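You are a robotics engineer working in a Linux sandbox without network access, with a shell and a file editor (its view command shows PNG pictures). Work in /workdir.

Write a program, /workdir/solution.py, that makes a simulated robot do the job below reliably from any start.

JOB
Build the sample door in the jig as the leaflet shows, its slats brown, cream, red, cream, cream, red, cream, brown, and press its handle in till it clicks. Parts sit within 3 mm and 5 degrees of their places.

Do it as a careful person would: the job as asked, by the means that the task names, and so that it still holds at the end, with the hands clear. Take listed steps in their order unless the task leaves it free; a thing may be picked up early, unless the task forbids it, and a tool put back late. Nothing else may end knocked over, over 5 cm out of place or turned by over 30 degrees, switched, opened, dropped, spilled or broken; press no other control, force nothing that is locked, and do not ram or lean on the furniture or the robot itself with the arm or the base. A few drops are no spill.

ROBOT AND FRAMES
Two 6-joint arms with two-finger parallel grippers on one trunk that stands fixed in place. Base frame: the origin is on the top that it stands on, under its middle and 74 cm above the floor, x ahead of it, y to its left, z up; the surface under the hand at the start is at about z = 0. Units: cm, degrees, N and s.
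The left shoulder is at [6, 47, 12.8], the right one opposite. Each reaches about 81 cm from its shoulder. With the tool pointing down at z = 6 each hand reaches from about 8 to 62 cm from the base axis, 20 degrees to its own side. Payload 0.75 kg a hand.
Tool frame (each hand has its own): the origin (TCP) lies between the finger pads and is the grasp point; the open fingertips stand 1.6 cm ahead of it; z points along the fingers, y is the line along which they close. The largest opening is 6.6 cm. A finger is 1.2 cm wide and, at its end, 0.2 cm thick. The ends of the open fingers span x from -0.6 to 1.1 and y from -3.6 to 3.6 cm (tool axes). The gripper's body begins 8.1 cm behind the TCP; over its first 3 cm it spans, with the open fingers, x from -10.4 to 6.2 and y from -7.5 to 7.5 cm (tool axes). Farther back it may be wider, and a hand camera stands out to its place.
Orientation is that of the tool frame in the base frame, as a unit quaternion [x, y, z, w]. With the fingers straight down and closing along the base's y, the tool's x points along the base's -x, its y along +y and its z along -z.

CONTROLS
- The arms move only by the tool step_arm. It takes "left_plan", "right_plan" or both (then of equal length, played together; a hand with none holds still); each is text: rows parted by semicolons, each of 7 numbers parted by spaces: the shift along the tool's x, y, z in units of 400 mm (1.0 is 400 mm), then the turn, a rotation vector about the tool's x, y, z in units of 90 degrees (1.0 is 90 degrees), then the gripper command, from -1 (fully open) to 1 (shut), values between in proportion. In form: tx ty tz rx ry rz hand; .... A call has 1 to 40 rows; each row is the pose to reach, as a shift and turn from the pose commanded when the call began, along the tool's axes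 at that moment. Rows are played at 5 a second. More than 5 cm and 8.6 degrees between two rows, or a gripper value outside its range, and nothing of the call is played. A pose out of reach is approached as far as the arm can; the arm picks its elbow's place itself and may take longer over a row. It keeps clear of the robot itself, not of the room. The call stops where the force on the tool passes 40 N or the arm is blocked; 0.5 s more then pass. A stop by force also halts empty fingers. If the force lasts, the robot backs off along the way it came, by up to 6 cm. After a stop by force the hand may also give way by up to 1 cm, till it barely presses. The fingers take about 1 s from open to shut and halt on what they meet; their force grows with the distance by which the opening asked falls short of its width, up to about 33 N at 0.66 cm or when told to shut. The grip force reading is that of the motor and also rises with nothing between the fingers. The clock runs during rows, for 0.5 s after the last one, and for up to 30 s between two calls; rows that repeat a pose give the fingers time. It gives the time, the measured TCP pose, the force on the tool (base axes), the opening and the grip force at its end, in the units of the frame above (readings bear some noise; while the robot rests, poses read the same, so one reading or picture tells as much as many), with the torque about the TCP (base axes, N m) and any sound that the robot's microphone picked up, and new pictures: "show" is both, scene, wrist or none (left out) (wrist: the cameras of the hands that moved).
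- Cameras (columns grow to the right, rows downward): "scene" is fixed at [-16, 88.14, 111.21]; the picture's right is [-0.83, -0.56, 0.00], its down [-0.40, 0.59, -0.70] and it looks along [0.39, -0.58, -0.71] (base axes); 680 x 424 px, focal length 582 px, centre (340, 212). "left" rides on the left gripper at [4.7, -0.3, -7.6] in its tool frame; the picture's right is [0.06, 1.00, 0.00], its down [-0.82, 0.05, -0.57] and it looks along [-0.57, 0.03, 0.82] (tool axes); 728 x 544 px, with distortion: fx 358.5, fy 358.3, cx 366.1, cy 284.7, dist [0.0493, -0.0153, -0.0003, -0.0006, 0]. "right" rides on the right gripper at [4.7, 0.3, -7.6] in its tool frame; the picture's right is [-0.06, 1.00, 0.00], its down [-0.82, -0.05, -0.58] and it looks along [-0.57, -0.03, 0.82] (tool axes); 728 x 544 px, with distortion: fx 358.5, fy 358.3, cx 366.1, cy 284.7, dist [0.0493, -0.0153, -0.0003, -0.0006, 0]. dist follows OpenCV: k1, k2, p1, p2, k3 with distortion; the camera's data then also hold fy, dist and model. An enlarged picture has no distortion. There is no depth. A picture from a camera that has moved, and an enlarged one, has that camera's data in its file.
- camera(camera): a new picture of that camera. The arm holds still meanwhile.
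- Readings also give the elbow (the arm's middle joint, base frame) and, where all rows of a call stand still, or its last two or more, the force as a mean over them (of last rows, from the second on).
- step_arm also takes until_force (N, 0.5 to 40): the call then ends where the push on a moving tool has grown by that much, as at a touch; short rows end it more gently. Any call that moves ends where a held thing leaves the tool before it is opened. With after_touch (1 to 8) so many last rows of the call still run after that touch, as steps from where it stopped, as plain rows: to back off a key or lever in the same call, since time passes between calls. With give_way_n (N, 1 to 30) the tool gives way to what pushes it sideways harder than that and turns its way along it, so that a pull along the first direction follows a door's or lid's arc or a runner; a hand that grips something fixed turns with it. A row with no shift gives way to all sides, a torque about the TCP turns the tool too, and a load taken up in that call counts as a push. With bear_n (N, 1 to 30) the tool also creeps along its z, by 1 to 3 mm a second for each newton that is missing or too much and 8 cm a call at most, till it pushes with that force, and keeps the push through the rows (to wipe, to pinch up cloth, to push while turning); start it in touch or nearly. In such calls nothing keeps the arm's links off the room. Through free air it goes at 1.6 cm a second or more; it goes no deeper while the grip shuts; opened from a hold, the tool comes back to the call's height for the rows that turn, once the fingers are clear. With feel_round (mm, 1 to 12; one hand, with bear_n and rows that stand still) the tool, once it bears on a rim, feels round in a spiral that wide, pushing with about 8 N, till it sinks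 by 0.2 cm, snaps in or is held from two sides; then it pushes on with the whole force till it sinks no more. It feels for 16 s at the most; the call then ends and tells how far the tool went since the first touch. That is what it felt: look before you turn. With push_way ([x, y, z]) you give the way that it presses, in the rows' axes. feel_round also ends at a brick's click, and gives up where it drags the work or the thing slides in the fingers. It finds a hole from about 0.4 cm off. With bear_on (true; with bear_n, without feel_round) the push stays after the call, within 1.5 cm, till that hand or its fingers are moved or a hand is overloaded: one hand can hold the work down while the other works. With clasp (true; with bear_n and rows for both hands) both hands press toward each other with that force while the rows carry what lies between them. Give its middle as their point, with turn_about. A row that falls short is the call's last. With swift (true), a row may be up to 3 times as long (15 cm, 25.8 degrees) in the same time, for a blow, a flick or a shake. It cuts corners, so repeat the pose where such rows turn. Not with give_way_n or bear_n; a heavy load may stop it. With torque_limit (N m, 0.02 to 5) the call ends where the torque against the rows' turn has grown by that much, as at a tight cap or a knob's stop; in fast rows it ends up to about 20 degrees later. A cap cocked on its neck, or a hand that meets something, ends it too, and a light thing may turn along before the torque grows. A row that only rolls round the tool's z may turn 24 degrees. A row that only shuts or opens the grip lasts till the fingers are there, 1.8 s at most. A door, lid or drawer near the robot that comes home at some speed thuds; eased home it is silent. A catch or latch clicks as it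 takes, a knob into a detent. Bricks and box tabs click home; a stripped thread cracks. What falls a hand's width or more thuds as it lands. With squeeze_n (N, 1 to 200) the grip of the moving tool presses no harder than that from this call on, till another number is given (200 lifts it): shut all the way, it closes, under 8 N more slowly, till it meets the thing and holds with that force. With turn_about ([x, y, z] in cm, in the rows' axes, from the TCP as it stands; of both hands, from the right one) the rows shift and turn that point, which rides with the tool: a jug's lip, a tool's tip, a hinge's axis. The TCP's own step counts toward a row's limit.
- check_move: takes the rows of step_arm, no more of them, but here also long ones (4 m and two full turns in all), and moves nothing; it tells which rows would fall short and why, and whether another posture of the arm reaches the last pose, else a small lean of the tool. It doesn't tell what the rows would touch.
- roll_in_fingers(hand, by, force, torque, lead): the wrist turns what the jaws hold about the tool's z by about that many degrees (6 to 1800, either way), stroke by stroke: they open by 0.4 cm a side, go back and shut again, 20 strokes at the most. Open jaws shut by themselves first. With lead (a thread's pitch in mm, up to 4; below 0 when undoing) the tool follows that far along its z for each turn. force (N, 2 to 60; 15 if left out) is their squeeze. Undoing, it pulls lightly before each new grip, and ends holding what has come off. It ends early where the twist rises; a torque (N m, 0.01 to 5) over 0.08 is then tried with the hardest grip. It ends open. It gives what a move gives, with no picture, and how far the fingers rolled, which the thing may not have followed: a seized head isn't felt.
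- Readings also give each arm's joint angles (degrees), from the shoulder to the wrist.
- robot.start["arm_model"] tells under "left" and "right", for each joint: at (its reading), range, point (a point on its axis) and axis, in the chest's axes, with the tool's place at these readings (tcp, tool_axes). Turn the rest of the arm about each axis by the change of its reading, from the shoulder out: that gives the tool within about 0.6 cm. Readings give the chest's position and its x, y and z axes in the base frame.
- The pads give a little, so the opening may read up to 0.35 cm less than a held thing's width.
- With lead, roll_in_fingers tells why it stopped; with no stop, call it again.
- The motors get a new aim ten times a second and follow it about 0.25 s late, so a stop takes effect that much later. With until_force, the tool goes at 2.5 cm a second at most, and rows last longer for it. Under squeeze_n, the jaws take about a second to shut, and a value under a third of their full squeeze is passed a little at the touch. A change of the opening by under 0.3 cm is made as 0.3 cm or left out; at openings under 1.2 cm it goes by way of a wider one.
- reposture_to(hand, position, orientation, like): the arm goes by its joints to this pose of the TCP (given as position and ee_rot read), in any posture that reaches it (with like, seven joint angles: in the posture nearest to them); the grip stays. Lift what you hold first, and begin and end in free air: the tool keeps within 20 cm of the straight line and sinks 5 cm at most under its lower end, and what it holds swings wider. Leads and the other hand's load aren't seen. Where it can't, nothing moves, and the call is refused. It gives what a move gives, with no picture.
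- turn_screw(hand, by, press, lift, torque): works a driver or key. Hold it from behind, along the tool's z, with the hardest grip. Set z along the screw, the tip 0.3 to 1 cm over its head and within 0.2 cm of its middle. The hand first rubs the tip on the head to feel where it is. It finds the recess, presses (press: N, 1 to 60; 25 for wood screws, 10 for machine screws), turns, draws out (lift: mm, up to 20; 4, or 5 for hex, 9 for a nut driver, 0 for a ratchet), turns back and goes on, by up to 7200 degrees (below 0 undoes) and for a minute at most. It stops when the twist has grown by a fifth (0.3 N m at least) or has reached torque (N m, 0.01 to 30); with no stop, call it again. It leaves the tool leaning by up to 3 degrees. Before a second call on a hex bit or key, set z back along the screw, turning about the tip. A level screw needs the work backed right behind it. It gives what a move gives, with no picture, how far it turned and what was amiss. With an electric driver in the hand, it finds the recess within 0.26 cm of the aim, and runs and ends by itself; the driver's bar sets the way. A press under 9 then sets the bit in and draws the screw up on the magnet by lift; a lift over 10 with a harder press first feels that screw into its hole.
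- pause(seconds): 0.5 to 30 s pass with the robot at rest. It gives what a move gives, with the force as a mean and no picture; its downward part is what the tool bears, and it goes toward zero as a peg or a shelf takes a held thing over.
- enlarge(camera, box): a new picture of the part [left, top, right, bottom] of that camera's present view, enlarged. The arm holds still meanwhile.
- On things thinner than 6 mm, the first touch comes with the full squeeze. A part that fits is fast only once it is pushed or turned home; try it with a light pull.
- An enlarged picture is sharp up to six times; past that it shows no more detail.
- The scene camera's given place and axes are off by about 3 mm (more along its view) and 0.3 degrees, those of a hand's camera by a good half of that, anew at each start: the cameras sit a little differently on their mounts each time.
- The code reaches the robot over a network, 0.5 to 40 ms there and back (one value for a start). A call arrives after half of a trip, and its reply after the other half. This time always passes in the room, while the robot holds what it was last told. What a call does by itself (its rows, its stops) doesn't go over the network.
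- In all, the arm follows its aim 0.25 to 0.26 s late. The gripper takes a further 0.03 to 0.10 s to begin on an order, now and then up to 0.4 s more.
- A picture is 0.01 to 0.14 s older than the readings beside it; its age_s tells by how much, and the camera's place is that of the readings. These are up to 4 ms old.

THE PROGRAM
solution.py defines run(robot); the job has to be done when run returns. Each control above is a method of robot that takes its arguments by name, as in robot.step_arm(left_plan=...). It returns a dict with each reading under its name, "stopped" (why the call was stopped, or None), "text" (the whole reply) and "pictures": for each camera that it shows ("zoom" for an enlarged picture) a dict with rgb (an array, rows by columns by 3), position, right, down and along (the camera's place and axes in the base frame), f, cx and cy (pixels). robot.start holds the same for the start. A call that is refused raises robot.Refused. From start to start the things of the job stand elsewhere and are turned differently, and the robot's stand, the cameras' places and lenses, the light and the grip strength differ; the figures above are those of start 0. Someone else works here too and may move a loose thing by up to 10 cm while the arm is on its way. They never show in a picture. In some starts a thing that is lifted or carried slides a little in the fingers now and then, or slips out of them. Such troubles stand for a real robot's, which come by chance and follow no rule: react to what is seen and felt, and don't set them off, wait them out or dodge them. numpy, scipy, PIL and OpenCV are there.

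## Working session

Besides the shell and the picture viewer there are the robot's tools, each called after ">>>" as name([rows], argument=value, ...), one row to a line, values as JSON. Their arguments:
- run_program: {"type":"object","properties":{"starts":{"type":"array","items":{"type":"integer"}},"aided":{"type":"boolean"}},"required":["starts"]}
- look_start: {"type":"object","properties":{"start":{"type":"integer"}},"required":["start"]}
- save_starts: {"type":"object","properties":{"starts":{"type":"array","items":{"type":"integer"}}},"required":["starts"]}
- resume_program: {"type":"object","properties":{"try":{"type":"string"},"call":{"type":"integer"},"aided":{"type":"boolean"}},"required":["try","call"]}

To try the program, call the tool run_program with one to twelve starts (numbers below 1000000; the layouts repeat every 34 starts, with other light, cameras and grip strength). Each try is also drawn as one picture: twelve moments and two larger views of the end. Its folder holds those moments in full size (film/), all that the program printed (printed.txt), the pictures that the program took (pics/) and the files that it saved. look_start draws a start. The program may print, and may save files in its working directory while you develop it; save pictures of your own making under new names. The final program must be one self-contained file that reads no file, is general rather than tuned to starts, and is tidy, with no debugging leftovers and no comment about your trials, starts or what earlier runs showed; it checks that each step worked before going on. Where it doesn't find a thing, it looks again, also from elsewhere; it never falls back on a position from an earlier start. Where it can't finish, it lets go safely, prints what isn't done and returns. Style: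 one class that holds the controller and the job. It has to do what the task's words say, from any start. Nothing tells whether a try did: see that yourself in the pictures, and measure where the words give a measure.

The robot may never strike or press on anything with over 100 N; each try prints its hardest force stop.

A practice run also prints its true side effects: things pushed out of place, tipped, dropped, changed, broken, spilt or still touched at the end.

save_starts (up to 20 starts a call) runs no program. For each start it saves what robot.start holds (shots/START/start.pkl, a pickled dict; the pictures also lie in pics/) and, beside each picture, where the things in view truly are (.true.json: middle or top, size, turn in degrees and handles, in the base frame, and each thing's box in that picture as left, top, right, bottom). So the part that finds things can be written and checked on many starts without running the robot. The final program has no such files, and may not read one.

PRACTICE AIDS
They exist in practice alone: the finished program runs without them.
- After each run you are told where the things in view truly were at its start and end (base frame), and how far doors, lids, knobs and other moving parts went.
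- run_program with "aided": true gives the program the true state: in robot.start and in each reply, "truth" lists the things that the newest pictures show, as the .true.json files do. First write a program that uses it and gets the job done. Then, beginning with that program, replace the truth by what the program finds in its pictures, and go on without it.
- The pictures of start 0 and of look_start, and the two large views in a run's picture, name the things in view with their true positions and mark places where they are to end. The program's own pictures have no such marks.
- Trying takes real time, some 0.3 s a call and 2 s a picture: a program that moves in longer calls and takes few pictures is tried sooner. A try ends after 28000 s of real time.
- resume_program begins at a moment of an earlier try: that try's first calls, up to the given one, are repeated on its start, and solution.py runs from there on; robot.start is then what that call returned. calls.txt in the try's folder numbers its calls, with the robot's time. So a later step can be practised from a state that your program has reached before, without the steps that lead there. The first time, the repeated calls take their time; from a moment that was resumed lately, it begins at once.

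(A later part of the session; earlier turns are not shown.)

View /workdir/runs/056_start127/film.png

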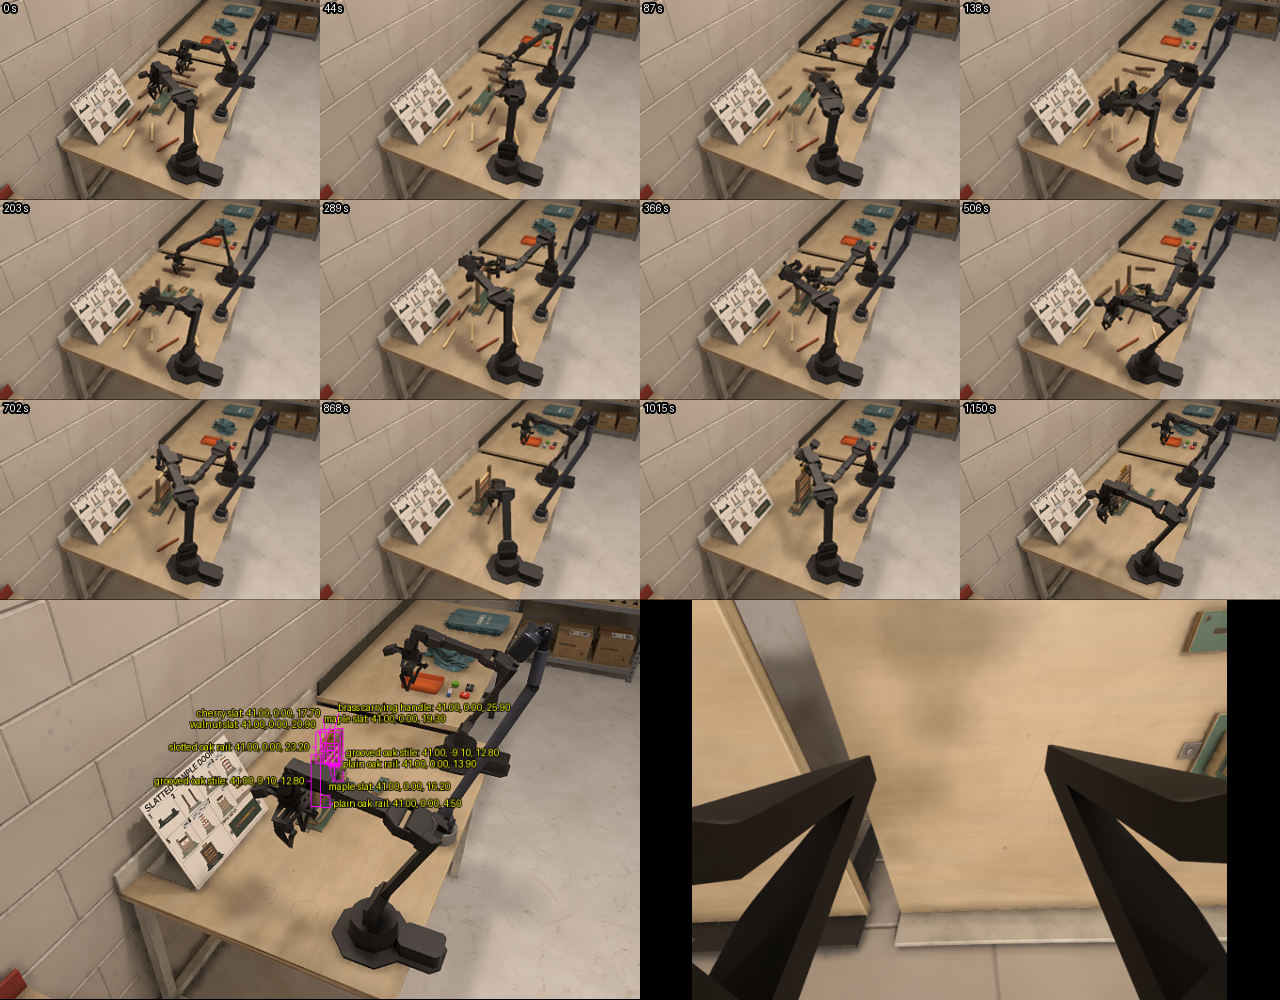

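View /workdir/runs/056_start138/film.png

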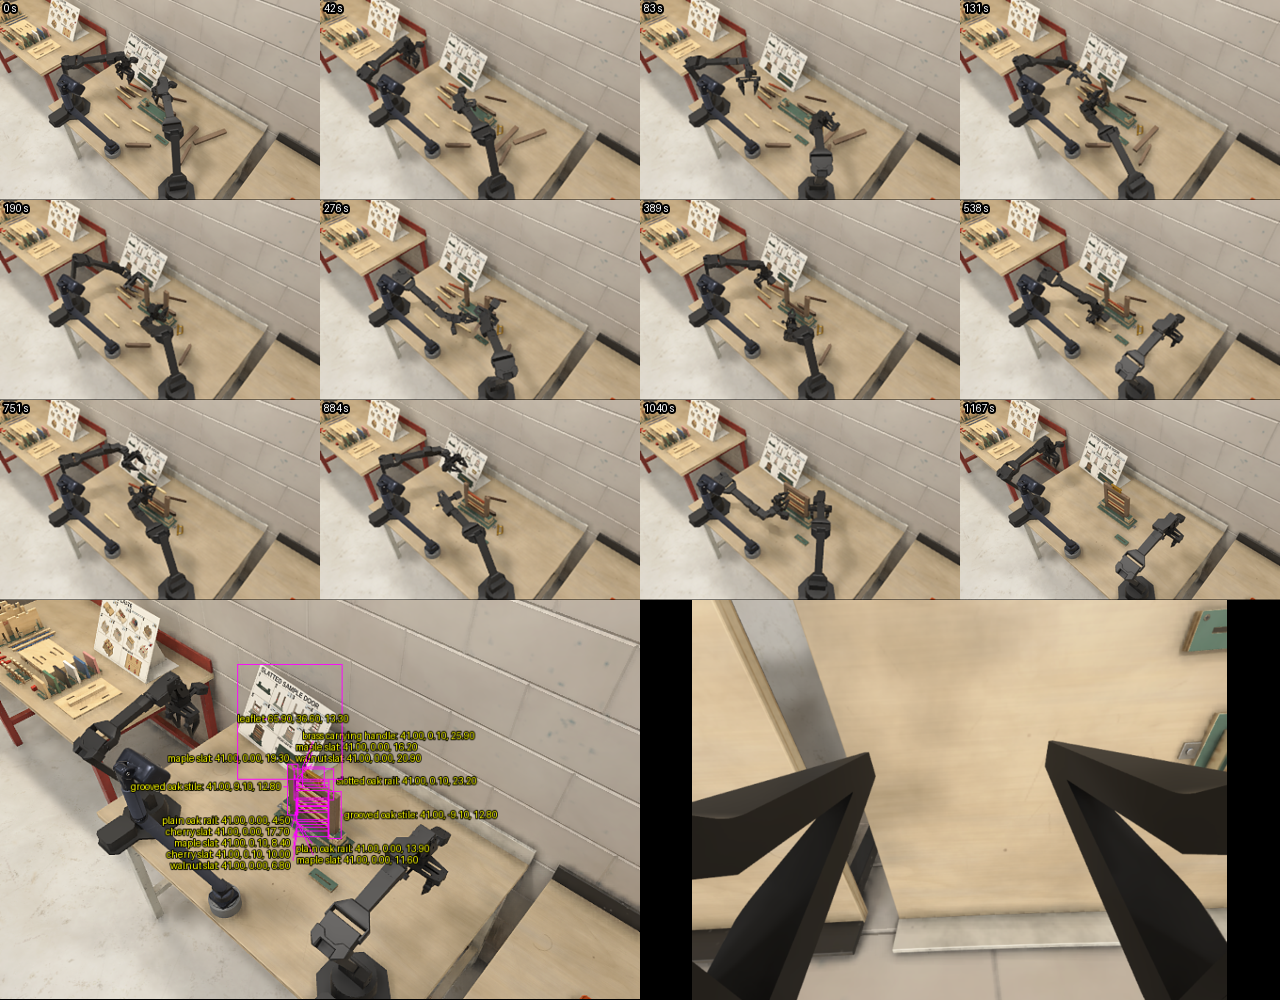

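```bash
cd /workdir && for s in $(seq 127 138); do echo == $s; cat runs/056_start$s/printed.txt; tail -1 runs/056_start$s/calls.txt | cut -c1-120; done; sed -n 66,96p runs/056_start127/calls.txt | cut -c1-220
```

```text
== 127
Setback with 0 parts in place: the stile doesn't go down into its socket.
The door is built and its handle has clicked in.
The tops of the stiles are within 1.7 mm of their places.
721 1149.8 s step_arm
== 128
The door is built and its handle has clicked in.
The tops of the stiles are within 1.0 mm of their places.
660 983.1 s step_arm
== 129
Setback with 0 parts in place: the stile has slipped out of the right hand.
Setback with 0 parts in place: the stile doesn't go down into its socket.
Setback with 4 parts in place: the left arm was stopped on its way (stopped in row 16 (left hand): the held thing left the tool; the commanded pose is now the measured one).
The door is built and its handle has clicked in.
The tops of the stiles are within 1.5 mm of their places.
730 1077.7 s step_arm
== 130
Setback with 0 parts in place: the stile doesn't go down into its socket.
The door is built and its handle has clicked in.
The tops of the stiles are within 1.6 mm of their places.
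741 1104.7 s step_arm
== 131
The door is built and its handle has clicked in.
The tops of the stiles are within 1.2 mm of their places.
740 1130.2 s step_arm
== 132
Setback with 3 parts in place: the slat isn't where it was.
The door is built and its handle has clicked in.
The tops of the stiles are within 0.7 mm of their places.
761 1086.0 s step_arm
== 133
The door is built and its handle has clicked in.
The tops of the stiles are within 1.0 mm of their places.
784 1199.5 s step_arm
== 134
Setback with 8 parts in place: the left arm was stopped on its way (stopped in row 9 (left hand): the held thing left the tool; the commanded pose is now the measured one).
The door is built and its handle has clicked in.
The tops of the stiles are within 1.4 mm of their places.
710 1063.0 s step_arm
== 135
Setback with 0 parts in place: the stile isn't where it was.
Setback with 2 parts in place: a rail isn't as it seemed from afar.
Setback with 3 parts in place: the slat has slid too far to be handed over like this.
The door is built and its handle has clicked in.
The tops of the stiles are within 1.3 mm of their places.
737 1136.0 s step_arm
== 136
Setback with 10 parts in place: the left arm was stopped on its way (stopped in row 15 (left hand): the held thing left the tool; the commanded pose is now the measured one).
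The door is built and its handle has clicked in.
The tops of the stiles are within 0.9 mm of their places.
723 1065.2 s step_arm
== 137
Setback with 0 parts in place: something lies where the slat was to be laid down.
Setback with 0 parts in place: the handle isn't where it was.
Setback with 12 parts in place: the left arm was stopped on its way (stopped in row 14 (left hand): the held thing left the tool; the commanded pose is now the measured one).
The door is built and its handle has clicked in.
The tops of the stiles are within 1.4 mm of their places.
852 1345.5 s step_arm
== 138
Setback with 1 parts in place: the stile doesn't go in.
Setback with 6 parts in place: the slat has slipped out of the left hand.
Setback with 7 parts in place: the left arm was stopped on its way (stopped in row 17 (left hand): the held thing left the tool; the commanded pose is now the measured one).
The door is built and its handle has clicked in.
The tops of the stiles are within 1.5 mm of their places.
764 1166.5 s step_arm
66 125.0 s enlarge
67 125.0 s camera
68 129.2 s step_arm
69 129.3 s enlarge
70 129.3 s camera
71 132.7 s step_arm
72 138.1 s step_arm
73 143.6 s step_arm
74 148.9 s step_arm
75 152.3 s step_arm
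76 153.0 s step_arm
77 153.7 s step_arm
78 155.3 s step_arm
79 155.3 s camera
80 156.5 s step_arm
81 157.8 s step_arm
82 157.8 s enlarge
83 157.9 s camera
84 159.7 s step_arm
85 160.4 s step_arm
86 160.5 s enlarge
87 160.5 s camera
88 164.9 s step_arm
89 165.0 s enlarge
90 165.0 s camera
91 168.4 s step_arm
92 173.9 s step_arm
93 179.5 s step_arm
94 180.4 s step_arm
95 181.7 s step_arm
96 184.5 s step_arm
```

```bash
cd /workdir && cp dev/probe.py solution.py && cat solution.py
```

```text
def run(robot):
    r = robot.start
    print(r["text"])
    for cam in ("left", "right"):
        r = robot.camera(camera=cam)
    r = robot.pause(seconds=0.5)
    print(r["text"])
    r = robot.camera(camera="scene")
    print([t for t in (r["truth"]["things"] if isinstance(r["truth"], dict) else r["truth"]) if "stile" in t["name"]])
```

>>> resume_program(try="056_start127", call=71, aided=true)

```text
start 127: the program ran to its end; ended at 134 s after 4 calls; force stops 0; side effects: sd stile0 is still touched; picture: runs/057_start127/film.png
truly, at the start (base frame, cm): grooved oak stile middle [36.9, -27.1, 1.0], turned -92.0 degrees; grooved oak stile middle [46.8, -37.8, 1.0], turned -92.0 degrees; plain oak rail middle [17.9, -9.5, 1.5], turned 99.0 degrees; walnut slat middle [29.3, 12.1, 0.8], turned 95.0 degrees; maple slat middle [8.9, 23.5, 0.8], turned -59.0 degrees; cherry slat middle [50.9, 24.9, 0.8], turned -91.0 degrees; maple slat middle [44.1, 42.0, 0.8], turned -85.0 degrees; plain oak rail middle [42.0, -45.4, 1.5], turned 17.0 degrees; maple slat middle [54.8, 35.0, 0.8], turned -93.0 degrees; cherry slat middle [21.2, 36.5, 0.8], turned -117.0 degrees; maple slat middle [34.2, 31.6, 0.8], turned -64.0 degrees; walnut slat middle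 [47.8, 16.9, 0.8], turned 92.0 degrees; slotted oak rail middle [56.9, -2.7, 1.5], turned 81.0 degrees; brass carrying handle middle [33.3, -18.7, 0.7], turned -103.0 degrees; leaflet middle [67.4, 33.0, 13.3], turned -90.0 degrees
truly, at the end (base frame, cm): grooved oak stile middle [41.2, 9.2, 15.3], turned 90.0 degrees; grooved oak stile middle [46.8, -37.8, 1.0], turned -92.0 degrees; plain oak rail middle [17.9, -9.5, 1.5], turned 99.0 degrees; walnut slat middle [29.3, 12.1, 0.8], turned 95.0 degrees; maple slat middle [8.9, 23.5, 0.8], turned -59.0 degrees; cherry slat middle [50.9, 24.9, 0.8], turned -91.0 degrees; maple slat middle [44.1, 42.0, 0.8], turned -85.0 degrees; plain oak rail middle [42.0, -45.4, 1.5], turned 17.0 degrees; maple slat middle [54.8, 35.0, 0.8], turned -93.0 degrees; cherry slat middle [21.2, 36.5, 0.8], turned -117.0 degrees; maple slat middle [34.2, 31.6, 0.8], turned -64.0 degrees; walnut slat middle [47.8, 16.9, 0.8], turned 92.0 degrees; slotted oak rail middle [56.9, -2.7, 1.5], turned 81.0 degrees; brass carrying handle middle [33.3, -18.7, 0.7], turned -103.0 degrees; leaflet middle [67.4, 33.0, 13.3], turned -90.0 degrees
time_s: 132.7
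left_position: [37.86, 23.1, 17.25]
left_ee_rot: [0.881, -0.091, 0.127, 0.447]
left_force: [0.3, 0.9, -0.4]
left_torque: [0.01, 0.02, -0.03]
left_grip_width: 6.6
left_grip_force: 0.0
left_joint angles: [14.9, -4.1, 0.0, 123.1, 66.3, 54.7, 144.6]
left_elbow: [9.7, 45.99, 43.1]
right_position: [40.5, 8.85, 13.22]
right_ee_rot: [-0.02, 0.778, -0.022, 0.628]
right_force: [-4.4, -9.1, 10.7]
right_torque: [-0.33, -0.05, -0.19]
right_grip_width: 3.12
right_grip_force: 33.0
right_joint angles: [75.0, 58.3, 0.0, 43.4, -80.6, 73.7, 95.3]
right_elbow: [13.39, -19.31, 23.5]
right joints allow a turn about the tool's z of: [70.0, -270.0]
chest position: [0.01, 0.01, 12.79]
chest axes: [[1.0, 0.0, 0.0001], [0.0, 1.0, 0.0], [-0.0001, 0.0, 1.0]]
time_s: 133.8
left_position: [37.86, 23.1, 17.25]
left_ee_rot: [0.881, -0.091, 0.127, 0.447]
left_force: [-0.1, -0.2, -0.2]
left_mean force: [1.25, -0.37, -0.43]
left_torque: [0.02, -0.03, -0.07]
left_grip_width: 6.6
left_grip_force: 0.0
left_joint angles: [14.9, -4.1, 0.0, 123.1, 66.3, 54.7, 144.6]
left_elbow: [9.7, 45.99, 43.21]
right_position: [40.5, 8.85, 13.21]
right_ee_rot: [-0.02, 0.778, -0.022, 0.628]
right_force: [-4.3, -7.8, 10.0]
right_mean force: [-4.24, -7.64, 9.72]
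right_torque: [-0.3, -0.07, -0.2]
right_grip_width: 3.12
right_grip_force: 33.3
right_joint angles: [75.0, 58.3, 0.0, 43.4, -80.6, 73.7, 95.3]
right_elbow: [13.39, -19.31, 23.5]
chest position: [0.01, 0.01, 12.79]
chest axes: [[1.0, 0.0, 0.0001], [0.0, 1.0, 0.0], [-0.0001, 0.0, 1.0]]
[{'name': 'grooved oak stile', 'centre': [41.2, 9.2, 15.3], 'size': [3.2, 1.9, 24.0], 'yaw': 90.0, 'tilt': 2, 'foot_top_z': [3.3, 27.4]}, {'name': 'grooved oak stile', 'centre': [46.8, -37.8, 1.0], 'size': [3.2, 1.9, 24.0], 'yaw': -92.0, 'tilt': 90, 'foot_top_z': [0.0, 1.9]}]
```

>>> resume_program(try="056_start129", call=132, aided=true)

```text
start 129: the program ran to its end; ended at 215 s after 4 calls; force stops 0; side effects: sd stile0 is still touched; picture: runs/058_start129/film.png
truly, at the start (base frame, cm): grooved oak stile middle [43.4, -22.9, 1.0], turned -84.0 degrees; grooved oak stile middle [49.6, -39.0, 1.0], turned -89.0 degrees; plain oak rail middle [13.4, 12.3, 1.5], turned 138.0 degrees; walnut slat middle [47.1, 37.1, 0.8], turned -85.0 degrees; maple slat middle [16.8, 33.7, 0.8], turned 15.0 degrees; cherry slat middle [51.6, 25.6, 0.8], turned 87.0 degrees; maple slat middle [38.9, 30.1, 0.8], turned 85.0 degrees; plain oak rail middle [13.0, -9.9, 1.5], turned -54.0 degrees; maple slat middle [55.1, 31.0, 0.8], turned -90.0 degrees; cherry slat middle [24.1, 21.1, 0.8], turned 87.0 degrees; maple slat middle [31.9, 26.5, 0.8], turned -69.0 degrees; walnut slat middle [58.4, 1.0, 0.8], turned -167.0 degrees; slotted oak rail middle [15.4, -34.3, 1.5], turned 148.0 degrees; brass carrying handle middle [31.3, 1.6, 0.7], turned -127.0 degrees; leaflet middle [67.4, 33.0, 13.3], turned -90.0 degrees
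truly, at the end (base frame, cm): grooved oak stile middle [41.2, 9.2, 14.3], turned 90.0 degrees; grooved oak stile middle [49.6, -39.0, 1.0], turned -89.0 degrees; plain oak rail middle [13.4, 12.3, 1.5], turned 138.0 degrees; walnut slat middle [47.1, 37.1, 0.8], turned -85.0 degrees; maple slat middle [16.8, 33.7, 0.8], turned 15.0 degrees; cherry slat middle [51.6, 25.6, 0.8], turned 87.0 degrees; maple slat middle [38.9, 30.1, 0.8], turned 85.0 degrees; plain oak rail middle [13.0, -9.9, 1.5], turned -54.0 degrees; maple slat middle [55.1, 31.0, 0.8], turned -90.0 degrees; cherry slat middle [24.1, 21.1, 0.8], turned 87.0 degrees; maple slat middle [31.9, 26.5, 0.8], turned -69.0 degrees; walnut slat middle [28.6, -29.5, 0.8], turned 168.0 degrees; slotted oak rail middle [28.8, -41.0, 1.5], turned 114.0 degrees; brass carrying handle middle [31.3, 1.6, 0.7], turned -127.0 degrees; leaflet middle [67.4, 33.0, 13.3], turned -90.0 degrees
time_s: 214.4
left_position: [39.0, 19.94, 15.6]
left_ee_rot: [0.731, -0.378, 0.353, 0.446]
left_force: [-0.5, 0.6, 0.3]
left_torque: [0.04, 0.0, -0.02]
left_grip_width: 6.6
left_grip_force: 0.0
left_joint angles: [16.5, 4.0, 0.0, 127.0, 91.2, 56.1, 78.0]
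left_elbow: [13.71, 44.7, 42.3]
right_position: [38.78, 10.24, 14.36]
right_ee_rot: [0.763, -0.014, 0.646, -0.032]
right_force: [-3.4, -8.7, 2.2]
right_torque: [-0.06, -0.24, 0.42]
right_grip_width: 3.12
right_grip_force: 33.3
right_joint angles: [77.0, 58.5, 0.0, 42.6, -83.3, 73.8, -77.2]
right_elbow: [12.49, -19.08, 23.4]
right joints allow a turn about the tool's z of: [250.0, -90.0]
chest position: [-0.01, -0.01, 12.79]
chest axes: [[1.0, 0.0, 0.0], [0.0, 1.0, 0.0], [0.0, 0.0, 1.0]]
time_s: 215.5
left_position: [39.0, 19.95, 15.59]
left_ee_rot: [0.731, -0.378, 0.353, 0.446]
left_force: [0.3, 0.1, -0.5]
left_mean force: [-0.33, 0.26, 0.57]
left_torque: [0.0, -0.04, 0.0]
left_grip_width: 6.6
left_grip_force: 0.1
left_joint angles: [16.5, 4.0, 0.0, 127.0, 91.2, 56.1, 78.0]
left_elbow: [13.71, 44.7, 42.3]
right_position: [38.78, 10.24, 14.36]
right_ee_rot: [0.763, -0.014, 0.646, -0.032]
right_force: [-2.5, -8.3, 2.1]
right_mean force: [-2.2, -8.64, 2.19]
right_torque: [-0.09, -0.16, 0.19]
right_grip_width: 3.12
right_grip_force: 33.1
right_joint angles: [77.0, 58.5, 0.0, 42.5, -83.3, 73.9, -77.3]
right_elbow: [12.48, -19.0, 23.4]
chest position: [-0.01, -0.01, 12.79]
chest axes: [[1.0, 0.0, 0.0], [0.0, 1.0, 0.0], [0.0, 0.0, 1.0]]
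[{'name': 'grooved oak stile', 'centre': [41.2, 9.2, 14.3], 'size': [3.2, 1.9, 24.0], 'yaw': 90.0, 'tilt': 1, 'foot_top_z': [2.3, 26.4]}, {'name': 'grooved oak stile', 'centre': [49.6, -39.0, 1.0], 'size': [3.2, 1.9, 24.0], 'yaw': -89.0, 'tilt': 90, 'foot_top_z': [0.0, 1.9]}]
```

>>> resume_program(try="056_start130", call=79, aided=true)

```text
start 130: the program ran to its end; ended at 138 s after 4 calls; force stops 0; side effects: sd stile1 is still touched; picture: runs/059_start130/film.png
truly, at the start (base frame, cm): grooved oak stile middle [47.8, -21.8, 1.0], turned -97.0 degrees; grooved oak stile middle [45.4, -39.6, 1.0], turned -86.0 degrees; plain oak rail middle [23.8, 4.8, 1.5], turned 179.0 degrees; walnut slat middle [27.1, 12.0, 0.8], turned 18.0 degrees; maple slat middle [8.3, 24.7, 0.8], turned -124.0 degrees; cherry slat middle [51.9, 32.5, 0.8], turned -70.0 degrees; maple slat middle [38.1, 29.7, 0.8], turned -96.0 degrees; plain oak rail middle [20.6, -32.9, 1.5], turned -44.0 degrees; maple slat middle [51.9, 13.1, 0.8], turned 78.0 degrees; cherry slat middle [24.1, 19.0, 0.8], turned 172.0 degrees; maple slat middle [29.7, 32.2, 0.8], turned -108.0 degrees; walnut slat middle [45.1, 32.3, 0.8], turned -97.0 degrees; slotted oak rail middle [45.9, -48.7, 1.5], turned -174.0 degrees; brass carrying handle middle [28.2, -2.5, 0.7], turned -38.0 degrees
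truly, at the end (base frame, cm): grooved oak stile middle [47.8, -21.8, 1.0], turned -97.0 degrees; grooved oak stile middle [41.0, 8.8, 13.9], turned 90.0 degrees; plain oak rail middle [23.8, 4.8, 1.5], turned 179.0 degrees; walnut slat middle [27.1, 12.0, 0.8], turned 18.0 degrees; maple slat middle [8.3, 24.7, 0.8], turned -124.0 degrees; cherry slat middle [51.9, 32.5, 0.8], turned -70.0 degrees; maple slat middle [38.1, 29.7, 0.8], turned -96.0 degrees; plain oak rail middle [20.6, -32.9, 1.5], turned -44.0 degrees; maple slat middle [51.9, 13.1, 0.8], turned 78.0 degrees; cherry slat middle [24.1, 19.0, 0.8], turned 172.0 degrees; maple slat middle [29.7, 32.2, 0.8], turned -108.0 degrees; walnut slat middle [45.1, 32.3, 0.8], turned -97.0 degrees; slotted oak rail middle [45.9, -48.7, 1.5], turned -174.0 degrees; brass carrying handle middle [28.2, -2.5, 0.7], turned -38.0 degrees; leaflet middle [67.6, 33.3, 13.3], turned -90.0 degrees
time_s: 136.6
left_position: [41.73, 21.3, 18.96]
left_ee_rot: [0.516, 0.816, -0.261, 0.011]
left_force: [-0.5, 0.0, 0.4]
left_torque: [0.0, 0.02, 0.0]
left_grip_width: 6.6
left_grip_force: 0.0
left_joint angles: [22.6, 16.8, 0.0, 80.1, 30.1, 87.8, -44.6]
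left_elbow: [19.3, 41.51, 39.8]
right_position: [40.3, 8.39, 13.32]
right_ee_rot: [0.775, 0.002, 0.632, 0.006]
right_force: [-0.5, -4.5, 0.6]
right_torque: [0.16, -0.01, 0.08]
right_grip_width: 3.09
right_grip_force: 33.2
right_joint angles: [75.1, 56.5, 0.0, 47.2, -81.7, 73.4, -79.9]
right_elbow: [13.28, -19.69, 24.39]
right joints allow a turn about the tool's z of: [250.0, -90.0]
chest position: [-0.01, 0.01, 12.81]
chest axes: [[1.0, 0.0, 0.0], [0.0, 1.0, 0.0], [0.0, 0.0, 1.0]]
time_s: 137.7
left_position: [41.73, 21.3, 18.96]
left_ee_rot: [0.516, 0.816, -0.261, 0.011]
left_force: [-0.1, 0.7, -0.2]
left_mean force: [-0.93, 0.34, -0.17]
left_torque: [0.02, -0.01, -0.01]
left_grip_width: 6.6
left_grip_force: 0.1
left_joint angles: [22.6, 16.8, 0.0, 80.1, 30.1, 87.8, -44.6]
left_elbow: [19.3, 41.51, 39.8]
right_position: [40.3, 8.43, 13.27]
right_ee_rot: [0.775, 0.004, 0.631, 0.007]
right_force: [-0.4, -3.8, 0.2]
right_mean force: [-0.6, -4.72, -0.18]
right_torque: [0.1, -0.01, 0.1]
right_grip_width: 3.09
right_grip_force: 33.1
right_joint angles: [75.1, 56.7, 0.0, 46.9, -81.7, 73.5, -80.1]
right_elbow: [13.29, -19.6, 24.31]
chest position: [-0.01, 0.01, 12.81]
chest axes: [[1.0, 0.0, 0.0], [0.0, 1.0, 0.0], [0.0, 0.0, 1.0]]
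[{'name': 'grooved oak stile', 'centre': [47.8, -21.8, 1.0], 'size': [3.2, 1.9, 24.0], 'yaw': -97.0, 'tilt': 90, 'foot_top_z': [0.0, 1.9]}, {'name': 'grooved oak stile', 'centre': [41.0, 8.8, 13.9], 'size': [3.2, 1.9, 24.0], 'yaw': 90.0, 'tilt': 2, 'foot_top_z': [1.8, 25.9]}]
```

```bash
cd /workdir && cp dev/solution_056.py solution.py && cmp solution.py dev/solution_056.py && echo restored
```

```text
restored
```

```bash
cd /workdir && sed -n 1,110p src/g_seat.py; sed -n 180,330p src/g_seat.py
```

```text
    # ------------------------------------------------------------ seating a part

    def place_for(self, step):
        kind = STEPS[step][0]
        if kind == "stile":
            return self.jig.pose @ turn("z", 180 * step) @ shift(POCKET_MIDDLE, 0, POCKET_FLOOR + 12) @ turn("y", -90)
        below = DECK + sum(2 * SHAPES[kind].half[2] for kind, _ in STEPS[2:step])
        return self.jig.pose @ shift(0, 0, below + (HANDLE_RISE if kind == "handle" else SHAPES[kind].half[2]))

    def door_axes(self, position):
        return frame(position, self.jig.pose[:3, :3].T)

    def door_play(self, scale=1.0):
        """Puts the stiles and the upper bars in their places for a fit; gives them, the jig and the play they have."""
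        parts, freedoms = self.built[:2] + self.built[2:][-2:], []
        for part in parts:
            part.pose = part.place
            if part.kind == "stile":
                about, play = (*part.place[:2, 3], POCKET_FLOOR), [0.03, 0.04, 0.05, 0.4 * scale, 0.4 * scale, 1]
            else:
                about, play = part.place[:3, 3], [0.1 * scale, 0.12 * scale, 0.03, 1, 0.1, 0.5]
            freedoms.append(freedom([part], self.door_axes(about), play))
        return [self.jig, *parts], freedoms

    def mouth(self, part, place):
        """The frame in the middle of the opening that takes a part, as it was last seen."""
        if part.kind == "stile":
            return frame((*place[:2, 3], POCKET_TOP), [-place[:3, 2], np.cross(place[:3, 2], [0, 0, 1]), [0, 0, 1]])
        if part.kind == "handle":
            middle, along = carry(self.built[-1].pose, [(0, 0, 1.5)])[0], self.built[-1].pose[:3, 0]
        else:
            ends = [carry(stile.pose, [(12 * np.sign(stile.pose[2, 0]), 0, 1.2)])[0] for stile in self.built[:2]]
            middle, along = np.mean(ends, 0), ends[0] - ends[1]
        along = unit(along * (1, 1, 0)) * np.sign(along @ self.jig.pose[:3, 0])
        return frame(middle, [along, np.cross([0, 0, 1], along), [0, 0, 1]])

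    def watch(self, part, seating, points):
        """Brings the held part over its place, and the other hand to where its camera sees these points."""
        hand, watcher = seating.hand, OTHER[seating.hand]
        side, rows = np.array([0, SIDE[watcher], 0]), [0, len(seating.joints) // 2, -1]
        toward, distance = 0.7 * side + (0, 0, 0.75), 26
        if part.kind == "stile":
            toward, distance = side + (0, 0, 0.8), 24
        elif part.kind == "handle":
            toward, distance = 0.7 * side + (-0.35, 0, 0.6), 20
        avoid = [pair for joints in seating.joints[rows] for pair in self.arm_boxes(hand, joints, seating.grasp.width)]
        swept = [(pose, part.shape.bounds) for pose in seating.route[rows]]
        self.arms[watcher].opening = OPEN
        joints = self.viewpoint(watcher, points, toward, distance, avoid=avoid, glass=swept,
                                without=self.built + [self.jig])
        if joints is None:
            raise Setback(f"there is no view of the {part.kind}'s place")
        with suppress(Setback):
            self.go(watcher, joints)
        self.go(hand, self.solve(hand, seating.route[0] @ inverse(part.grasp)))
        if abs(self.joints(watcher) - joints).max() > 4:
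            self.go(watcher, joints)

    def sight_at_door(self, hand, points, leeway):
        """Finds the held part and the door in the views of both hands, and makes sure of a rail's top once more."""
        part, view = self.arms[hand].held, self.take_picture(OTHER[hand], points)
        part.pose = seen = self.sight_held(hand, leeway, view, *self.door_play())
        if seen is None:
            raise Setback(f"the {part.kind} isn't made out over the door")
        if self.tell_rail(part, [view]):
            over = inverse(seen) @ part.pose
            part.in_hand, part.grasp = part.in_hand @ over, part.grasp @ over
            part.hold = Record(**{**vars(part.hold), "side": (part.hold.side + 2 * (over[2, 2] < 0)) % 4})
            raise Setback("a rail isn't as it seemed on the bench")
        return seen

    def carry_through(self, hand, poses, pace=0.25):
        """Takes the held part through these poses; False if the arm was stopped."""
        return self.glide(hand, np.array(poses) @ inverse(self.arms[hand].held.grasp), pace)

    def thread(self, part, seating):
        """Works the held part into its opening and sees that it is in.

        The fits are closer than the arms can aim. So the part comes in tilted, one corner first: that corner slides
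        over the rim till it drops in and is caught by the far wall, which then guides the rest.
        """
        hand, way = seating.hand, ENTRIES.get(part.kind, ENTRIES["rail"])
        mouth = self.mouth(part, seating.place)
        upright = frame((0, 0, 0), (inverse(mouth) @ seating.place)[:3, :3].round().T)
        foot = shift(0, 0, abs(upright[2, :3]) @ -part.shape.bounds[0]) @ upright
        points = carry(mouth, way.sights)
        self.watch(part, seating, points)
        window = carry(mouth, corners(way.window))

        def poses(keys):
            along, across, up, pitch, roll = np.array(keys, float).T
            return (self.mouth(part, seating.place) @ shift(along, across, up) @ shift(*way.corner, 0)
                    @ turn("y", pitch) @ turn("x", -roll) @ shift(*-np.array(way.corner), 0) @ foot)

        for attempt in range(4):
            self.sight_at_door(hand, window, 1.0)
            hover = poses([way.keys[0]])[0]
            self.carry_through(hand, [shift(0, 0, 0.8) @ hover, hover], 0.7)
            self.settle(hand, hover @ inverse(part.grasp))
            self.sight_at_door(hand, window, 0.3)
            self.carry_through(hand, poses(np.array(way.keys[1:]) * (1, 1 + 0.25 * attempt, 1, 1, 1)))
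            pose = inverse(self.mouth(part, seating.place)) @ self.sight_at_door(hand, window, 0.6)
            ends = carry(pose @ inverse(foot), [(way.corner[0], 0, 0), (-way.corner[0], 0, 0)])
            self.trace("thread", attempt, ends.ravel(), step_of(pose @ inverse(foot))[3:])
            if ends[:, 2].max() < -way.depth and abs(ends[:, 1]).max() < 0.3:
                return
            self.glide(hand, [shift(0, 0, 1.6 - way.keys[-1][2]) @ self.tool(hand)], 0.5)
        raise Setback(f"the {part.kind} doesn't go in")

    def press(self, part, point, travel):
        """Presses down on a point of a built part with shut fingers, till it clicks or stands firm."""
        touch = self.touching(part, point, np.outer([3.5, 1, -travel, -travel - 2.5], (0, 0, 1)))
        if touch is None:
            raise Setback(f"no hand gets at the {part.kind} to press it")
        (hand, tool, joints), force = touch, 33 if part.kind == "handle" and not self.clicked else 18
        self.arms[hand].opening = OPEN
        self.go(hand, joints[0], joints)
        view, on_part = self.take_picture(hand), inverse(part.pose) @ tool
        if self.sight_built(view, [part.pose]) is not None:
            tool = self.camera_pose(hand, view.read) @ inverse(view.pose) @ part.pose @ on_part
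        self.poise(hand, tool)
        resting, clicked, self.clicked = self.reading[hand + "_force"][2], self.clicked, False
        for down in np.arange(0, travel + 7, 0.5):
            went = self.glide(hand, [shift(0, 0, -down) @ tool], 0.25)
            push, sunk = abs(self.reading[hand + "_force"][2] - resting), tool[2, 3] - self.tool(hand)[2, 3]
            self.trace("press", down, push, sunk, self.clicked)
            if self.clicked or not went or push > force or sunk > travel + 1.2:
                break
        self.clicked |= clicked
        self.lift_off(hand, tool)

    def confirm(self):
        """Sees that the newest part sits in its place, and presses it down where it stands high or has to click."""
        part = self.built[-1]
        hand, presses, misses = part.hand, 0, 0
        heights = self.sight_built(self.take_picture(hand), [part.place])
        if heights is not None and heights.max() > 0.22 and part.kind != "handle":
            heights = None
        while presses < 5:
            if heights is not None:
                if heights.max() < (0.35 if presses else 0.22) and (self.clicked or part.kind != "handle"):
                    part.pose, self.confirmed = part.place, len(self.built)
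                    return
                top = part.pose[:3, 3] + (0, 0, abs(part.place[2, :3]) @ part.shape.half)
                if part.kind not in ("stile", "handle"):
                    top += part.pose[:3, 0] * np.clip(10 * (heights[1] - heights[0]), -4.5, 4.5)
                self.press(part, top, max(top[2] - part.place[2, 3] - abs(part.place[2, :3]) @ part.shape.half, 0))
                presses += 1
            points = carry(part.pose, corners(part.shape.bounds + [[-1], [1]]))
            view = self.look_from(hand, points, (-1, 0.5 * SIDE[hand], 0.6), 26, without=self.built + [self.jig])
            heights = view and self.sight_built(view, self.hangs(part))
            if heights is None:
                hand, misses = OTHER[hand], misses + 1
            if misses >= 4:
                self.forget(self.built.pop(), part.place[:3, 3], 14)
                raise Setback(f"the {part.kind} isn't in the door")
        raise Stuck(f"the {part.kind} doesn't go home")

    def sight_leans(self, views):
        """Fits the door and its jig in these views; gives how far each stile's top is off, in the jig's axes."""
        bodies, freedoms = self.door_play(2.5)
        others = [other for other in self.things() if not among(other, bodies)]
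        if views:
            fit_edges(views, bodies, others, [*map(self.camera_freedom, views), *freedoms])
        if not views or self.jig.shown < 40 or min(body.found for body in bodies[:3]) < 0.6:
            raise Setback("the door isn't made out in its jig")
        offs = [(stile.pose - stile.place) @ (11 * stile.place[2, 0], 0, 0, 1) for stile in self.built[:2]]
        return (np.array(offs) @ self.jig.pose)[:, :2]

    def straighten(self, number, lean):
        """Takes a leaning stile by its top and sets it upright, which takes the bars along."""
        stile, hand, opening = self.built[number], HANDS[number], 4.0
        tools = np.array([stile.place @ grasp.pose for grasp in grasps_for("stile")
                          if grasp.side == 2 and grasp.spot * stile.place[2, 0] > 7])
        joints = self.solve(hand, tools @ shift(0, 0, -np.array([7, 3, 0]))[:, None])
        gaps = self.gap_meter(hand, self.room([stile]), opening)(joints).reshape(3, -1).min(0)
        merit = np.minimum(slack(joints).min(0), 20) + 10 * tools[:, 2, 0] - 100 * (gaps < 0.5)
        if merit.max() < 12:
            raise Setback("no hand gets at the leaning stile")
        self.go(hand, joints[0, merit.argmax()], joints[:, merit.argmax()])
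        views = [self.take_picture(hand), self.take_picture(OTHER[hand])]
        self.sight_leans(views)
        tool = self.camera_pose(hand, views[0].read) @ inverse(views[0].pose) @ tools[merit.argmax()]
        self.arms[hand].opening = opening
        try:
            if not self.glide(hand, [tool @ shift(0, 0, -4), tool], 0.9) or self.settle(hand, tool) > 0.4:
                raise Setback(f"the {hand} hand doesn't get to the leaning stile")
            self.grip(hand, 0)
            across = self.sight_leans([self.take_picture(eye) for eye in HANDS])[number, 1]
            self.trace("straighten", lean, across, self.tool(hand)[:3, 3])
            self.settle(hand, shift(*self.jig.pose[:3, :2] @ (-0.9 * lean[0], -0.9 * across)) @ self.tool(hand), 0.05)
            self.trace("moved", self.tool(hand)[:3, 3])
        finally:
            self.grip(hand, opening)
            self.glide(hand, [tool @ shift(0, 0, -7)])

    def square(self):
        """Measures how upright the stiles stand, since the jig leaves them some play, and sets them right."""
        points = carry(self.jig.pose, corners(box(12, 2, (3, DOOR_TOP))))
        for attempt in range(6):
            try:
                views = [self.look_from(hand, points, (-1, 0.7 * SIDE[hand], 0.7), 33, without=self.built + [self.jig])
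                         for hand in HANDS]
                leans = self.sight_leans([view for view in views if view])
                self.trace("leans", leans.ravel())
                worst = length(leans).argmax()
                if length(leans[worst]) < 0.16 + 0.01 * attempt:
                    print(f"The tops of the stiles are within {10 * length(leans[worst]):.1f} mm of their places.")
                    return
                self.straighten(worst, leans[worst])
            except Setback as trouble:
                print(f"Squaring the door: {trouble}.")
        raise Stuck("the door isn't seen to stand upright")

    # ------------------------------------------------------------ the job

    def advance(self):
        """Does the next thing that the next part needs: picking it up, handing it over, seating it or checking it."""
        step, hand = len(self.built), self.holder()
        if self.confirmed < step:
            return self.confirm()
        place = self.place_for(step)
        if hand is None and not self.surveyed:
            self.search_bench(lambda: not self.missing(), 14)
            self.surveyed = True
        if hand is None:
            return self.make_room() or self.take(*STEPS[step], place)
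        part = self.arms[hand].held
        self.sight_held(hand, 1.0)
        if (part.kind, part.stuff) != STEPS[step] or part.setbacks >= 4:
            return self.put_down(hand)
        grasp = self.true_grasp(part)
        seatings = self.good_seatings(hand, part, place, [grasp])
        if seatings:
            return self.seat(part, seatings[0])
        plan = self.plan_handover(hand, part, grasp, place) or self.plan_relay(hand, part, grasp, place)
        return self.hand_over(hand, *plan) if plan else self.put_down(hand)

    def withdraw(self, hand):
        """Backs a hand out of a tight spot by the straight line that leaves it the most room."""
        arm, tool = self.arms[hand], self.tool(hand)
        gaps = self.gap_meter(hand, self.room() + self.other_arm(hand), held=arm.held)
        if gaps(self.joints(hand))[0] > 2:
            return
        up, back, options = np.array([0, 0, 1.0]), -tool[:3, 2], []
        for way in [up] if arm.held else [back, unit(back + up)]:
            for far in (2, 4, 6):
                joints = self.solve(hand, shift(*np.outer(way, np.linspace(0.5, far, 8))) @ tool)
                if slack(joints).min() > 0:
                    options.append((np.minimum(gaps(joints), 2.5).sum() + (way is back), shift(*way * far) @ tool))
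        if options:
            if arm.adrift:
                self.anchor(hand)
            self.glide(hand, [max(options, key=lambda option: option[0])[1]], 0.8)

    def recover(self):
        """After a setback: notes a part that has left the hand, and gets both hands into free air."""
        hand = self.holder()
        if hand:
            self.grip(hand, 0)
```

```bash
cd /workdir && ls src; grep -n "    def " src/*.py | sed 's/    def //' | cut -c1-110
```

```text
a_geometry.py
b_vision.py
c_control.py
d_survey.py
e_grasp.py
f_take.py
g_seat.py
src/b_vision.py:267:mean(values, weights):
src/b_vision.py:284:open_down_to(height):
src/c_control.py:26:__init__(self, robot):
src/c_control.py:42:read_pose(self, hand):
src/c_control.py:45:read_joints(self, hand):
src/c_control.py:48:width(self, hand):
src/c_control.py:51:span(self, hand):
src/c_control.py:55:arm_errors(self, hand, errors=None):
src/c_control.py:60:shoulder(self, hand, errors=None):
src/c_control.py:65:bend(self, hand, read, errors=None):
src/c_control.py:70:mount(self, hand, errors=None):
src/c_control.py:73:camera_pose(self, hand, read, errors=None):
src/c_control.py:77:joints(self, hand):
src/c_control.py:81:tool(self, hand):
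src/c_control.py:84:solve(self, hand, tools):
src/c_control.py:87:take_picture(self, hand, points=None):
src/c_control.py:104:screens(self, hand, camera):
src/c_control.py:112:camera_freedom(self, view, riders=()):
src/c_control.py:123:learn(self, free):
src/c_control.py:132:arm_boxes(self, hand, joints=None, opening=None):
src/c_control.py:137:fixed(self):
src/c_control.py:140:things(self):
src/c_control.py:143:room(self, without=()):
src/c_control.py:156:other_arm(self, hand):
src/c_control.py:161:gap_meter(self, hand, pairs, opening=None, held=None):
src/c_control.py:170:    gaps(joints):
src/c_control.py:175:gap_to_other(self, hand, joints=None):
src/c_control.py:180:find_path(self, hand, goal, tries=150):
src/c_control.py:186:    gaps(joints):
src/c_control.py:190:    cost(a, b):
src/c_control.py:193:    clear(a, b):
src/c_control.py:233:send(self, hand, aims):
src/c_control.py:253:anchor(self, hand):
src/c_control.py:264:play(self, hand, joints):
src/c_control.py:274:glide(self, hand, tools, pace=1.5):
src/c_control.py:290:step_aside(self, hand):
src/c_control.py:297:settle(self, hand, tool, within=0.12, tries=5):
src/c_control.py:325:grip(self, hand, opening):
src/c_control.py:337:follow(self, hand, way):
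src/c_control.py:355:go(self, hand, goal, then=()):
src/c_control.py:370:viewpoint(self, hand, points, toward, distance, leeway=15.0, avoid=(), glass=(), without=
src/c_control.py:404:sight_jig(self, view):
src/d_survey.py:4:look_from(self, hand, points, toward, distance, leeway=15.0, zoom=False, without=()):
src/d_survey.py:17:find_jig(self):
src/d_survey.py:51:find_leaflet(self):
src/d_survey.py:67:known(self):
src/d_survey.py:72:missing(self):
src/d_survey.py:75:surplus(self):
src/d_survey.py:79:recheck(self, view, part):
src/d_survey.py:84:support(self, part, views):
src/d_survey.py:89:possible(self, part):
src/d_survey.py:94:notice(self, view):
src/d_survey.py:118:strays(self, view):
src/d_survey.py:131:tell_rail(self, part, views):
src/d_survey.py:148:locate(self, strays, views):
src/d_survey.py:176:examine(self, strays, view):
src/d_survey.py:196:hunt(self, view):
src/d_survey.py:206:search_bench(self, done, looks):
src/d_survey.py:232:inspect(self, part):
src/d_survey.py:255:survey(self):
src/e_grasp.py:4:seat_route(self, part, place):
src/e_grasp.py:10:retreat(self, part, tools):
src/e_grasp.py:18:seatings(self, hand, part, place, grasps):
src/e_grasp.py:39:rows_clear(self, part, seating):
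src/e_grasp.py:60:good_seatings(self, hand, part, place, grasps, count=12):
src/e_grasp.py:64:pickings(self, hand, part, twists=TWISTS[0], pairs=None):
src/e_grasp.py:102:hands_fit(self, first, second):
src/e_grasp.py:110:meeting(self, giver, part, first, second, onward):
src/e_grasp.py:132:plan_handover(self, giver, part, first, place):
src/e_grasp.py:144:plan_relay(self, giver, part, first, place):
src/e_grasp.py:156:plan_pick(self, part, place, twists):
src/e_grasp.py:176:any_picking(self, part, pairs=None, choices=TWISTS):
src/e_grasp.py:184:touching(self, part, point, offsets):
src/f_take.py:4:holder(self):
src/f_take.py:7:holds(self, hand, grasp):
src/f_take.py:10:forget(self, part, spot, spread):
src/f_take.py:16:mistrust(self, part):
src/f_take.py:22:sight_loose(self, hand, part, leeway):
src/f_take.py:42:pick(self, part, picking):
src/f_take.py:70:drag(self, part):
src/f_take.py:100:poise(self, hand, tool):
src/f_take.py:106:lift_off(self, hand, tool):
src/f_take.py:112:note_hold(self, hand, part, hold, pose):
src/f_take.py:121:check_hold(self, hand):
src/f_take.py:126:take(self, kind, stuff, place):
src/f_take.py:128:    matches():
src/f_take.py:154:make_room(self):
src/f_take.py:170:sight_held(self, hand, leeway, view=None, bodies=(), freedoms=()):
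src/f_take.py:203:hand_over(self, giver, grasp, meeting):
src/f_take.py:237:true_grasp(self, part):
src/f_take.py:244:put_down(self, hand):
src/g_seat.py:4:place_for(self, step):
src/g_seat.py:11:door_axes(self, position):
src/g_seat.py:14:door_play(self, scale=1.0):
src/g_seat.py:26:mouth(self, part, place):
src/g_seat.py:38:watch(self, part, seating, points):
src/g_seat.py:60:sight_at_door(self, hand, points, leeway):
src/g_seat.py:73:carry_through(self, hand, poses, pace=0.25):
src/g_seat.py:77:thread(self, part, seating):
src/g_seat.py:91:    poses(keys):
src/g_seat.py:111:sink_stile(self, part, seating):
src/g_seat.py:126:seat(self, part, seating):
src/g_seat.py:148:sight_built(self, view, guesses):
src/g_seat.py:172:hangs(self, part):
src/g_seat.py:180:press(self, part, point, travel):
src/g_seat.py:202:confirm(self):
src/g_seat.py:229:sight_leans(self, views):
src/g_seat.py:240:straighten(self, number, lean):
src/g_seat.py:267:square(self):
src/g_seat.py:287:advance(self):
src/g_seat.py:309:withdraw(self, hand):
src/g_seat.py:326:recover(self):
src/g_seat.py:339:attempt(self, action, *arguments):
src/g_seat.py:350:finish(self):
src/g_seat.py:359:build(self):
src/g_seat.py:374:trace(self, *args):
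```

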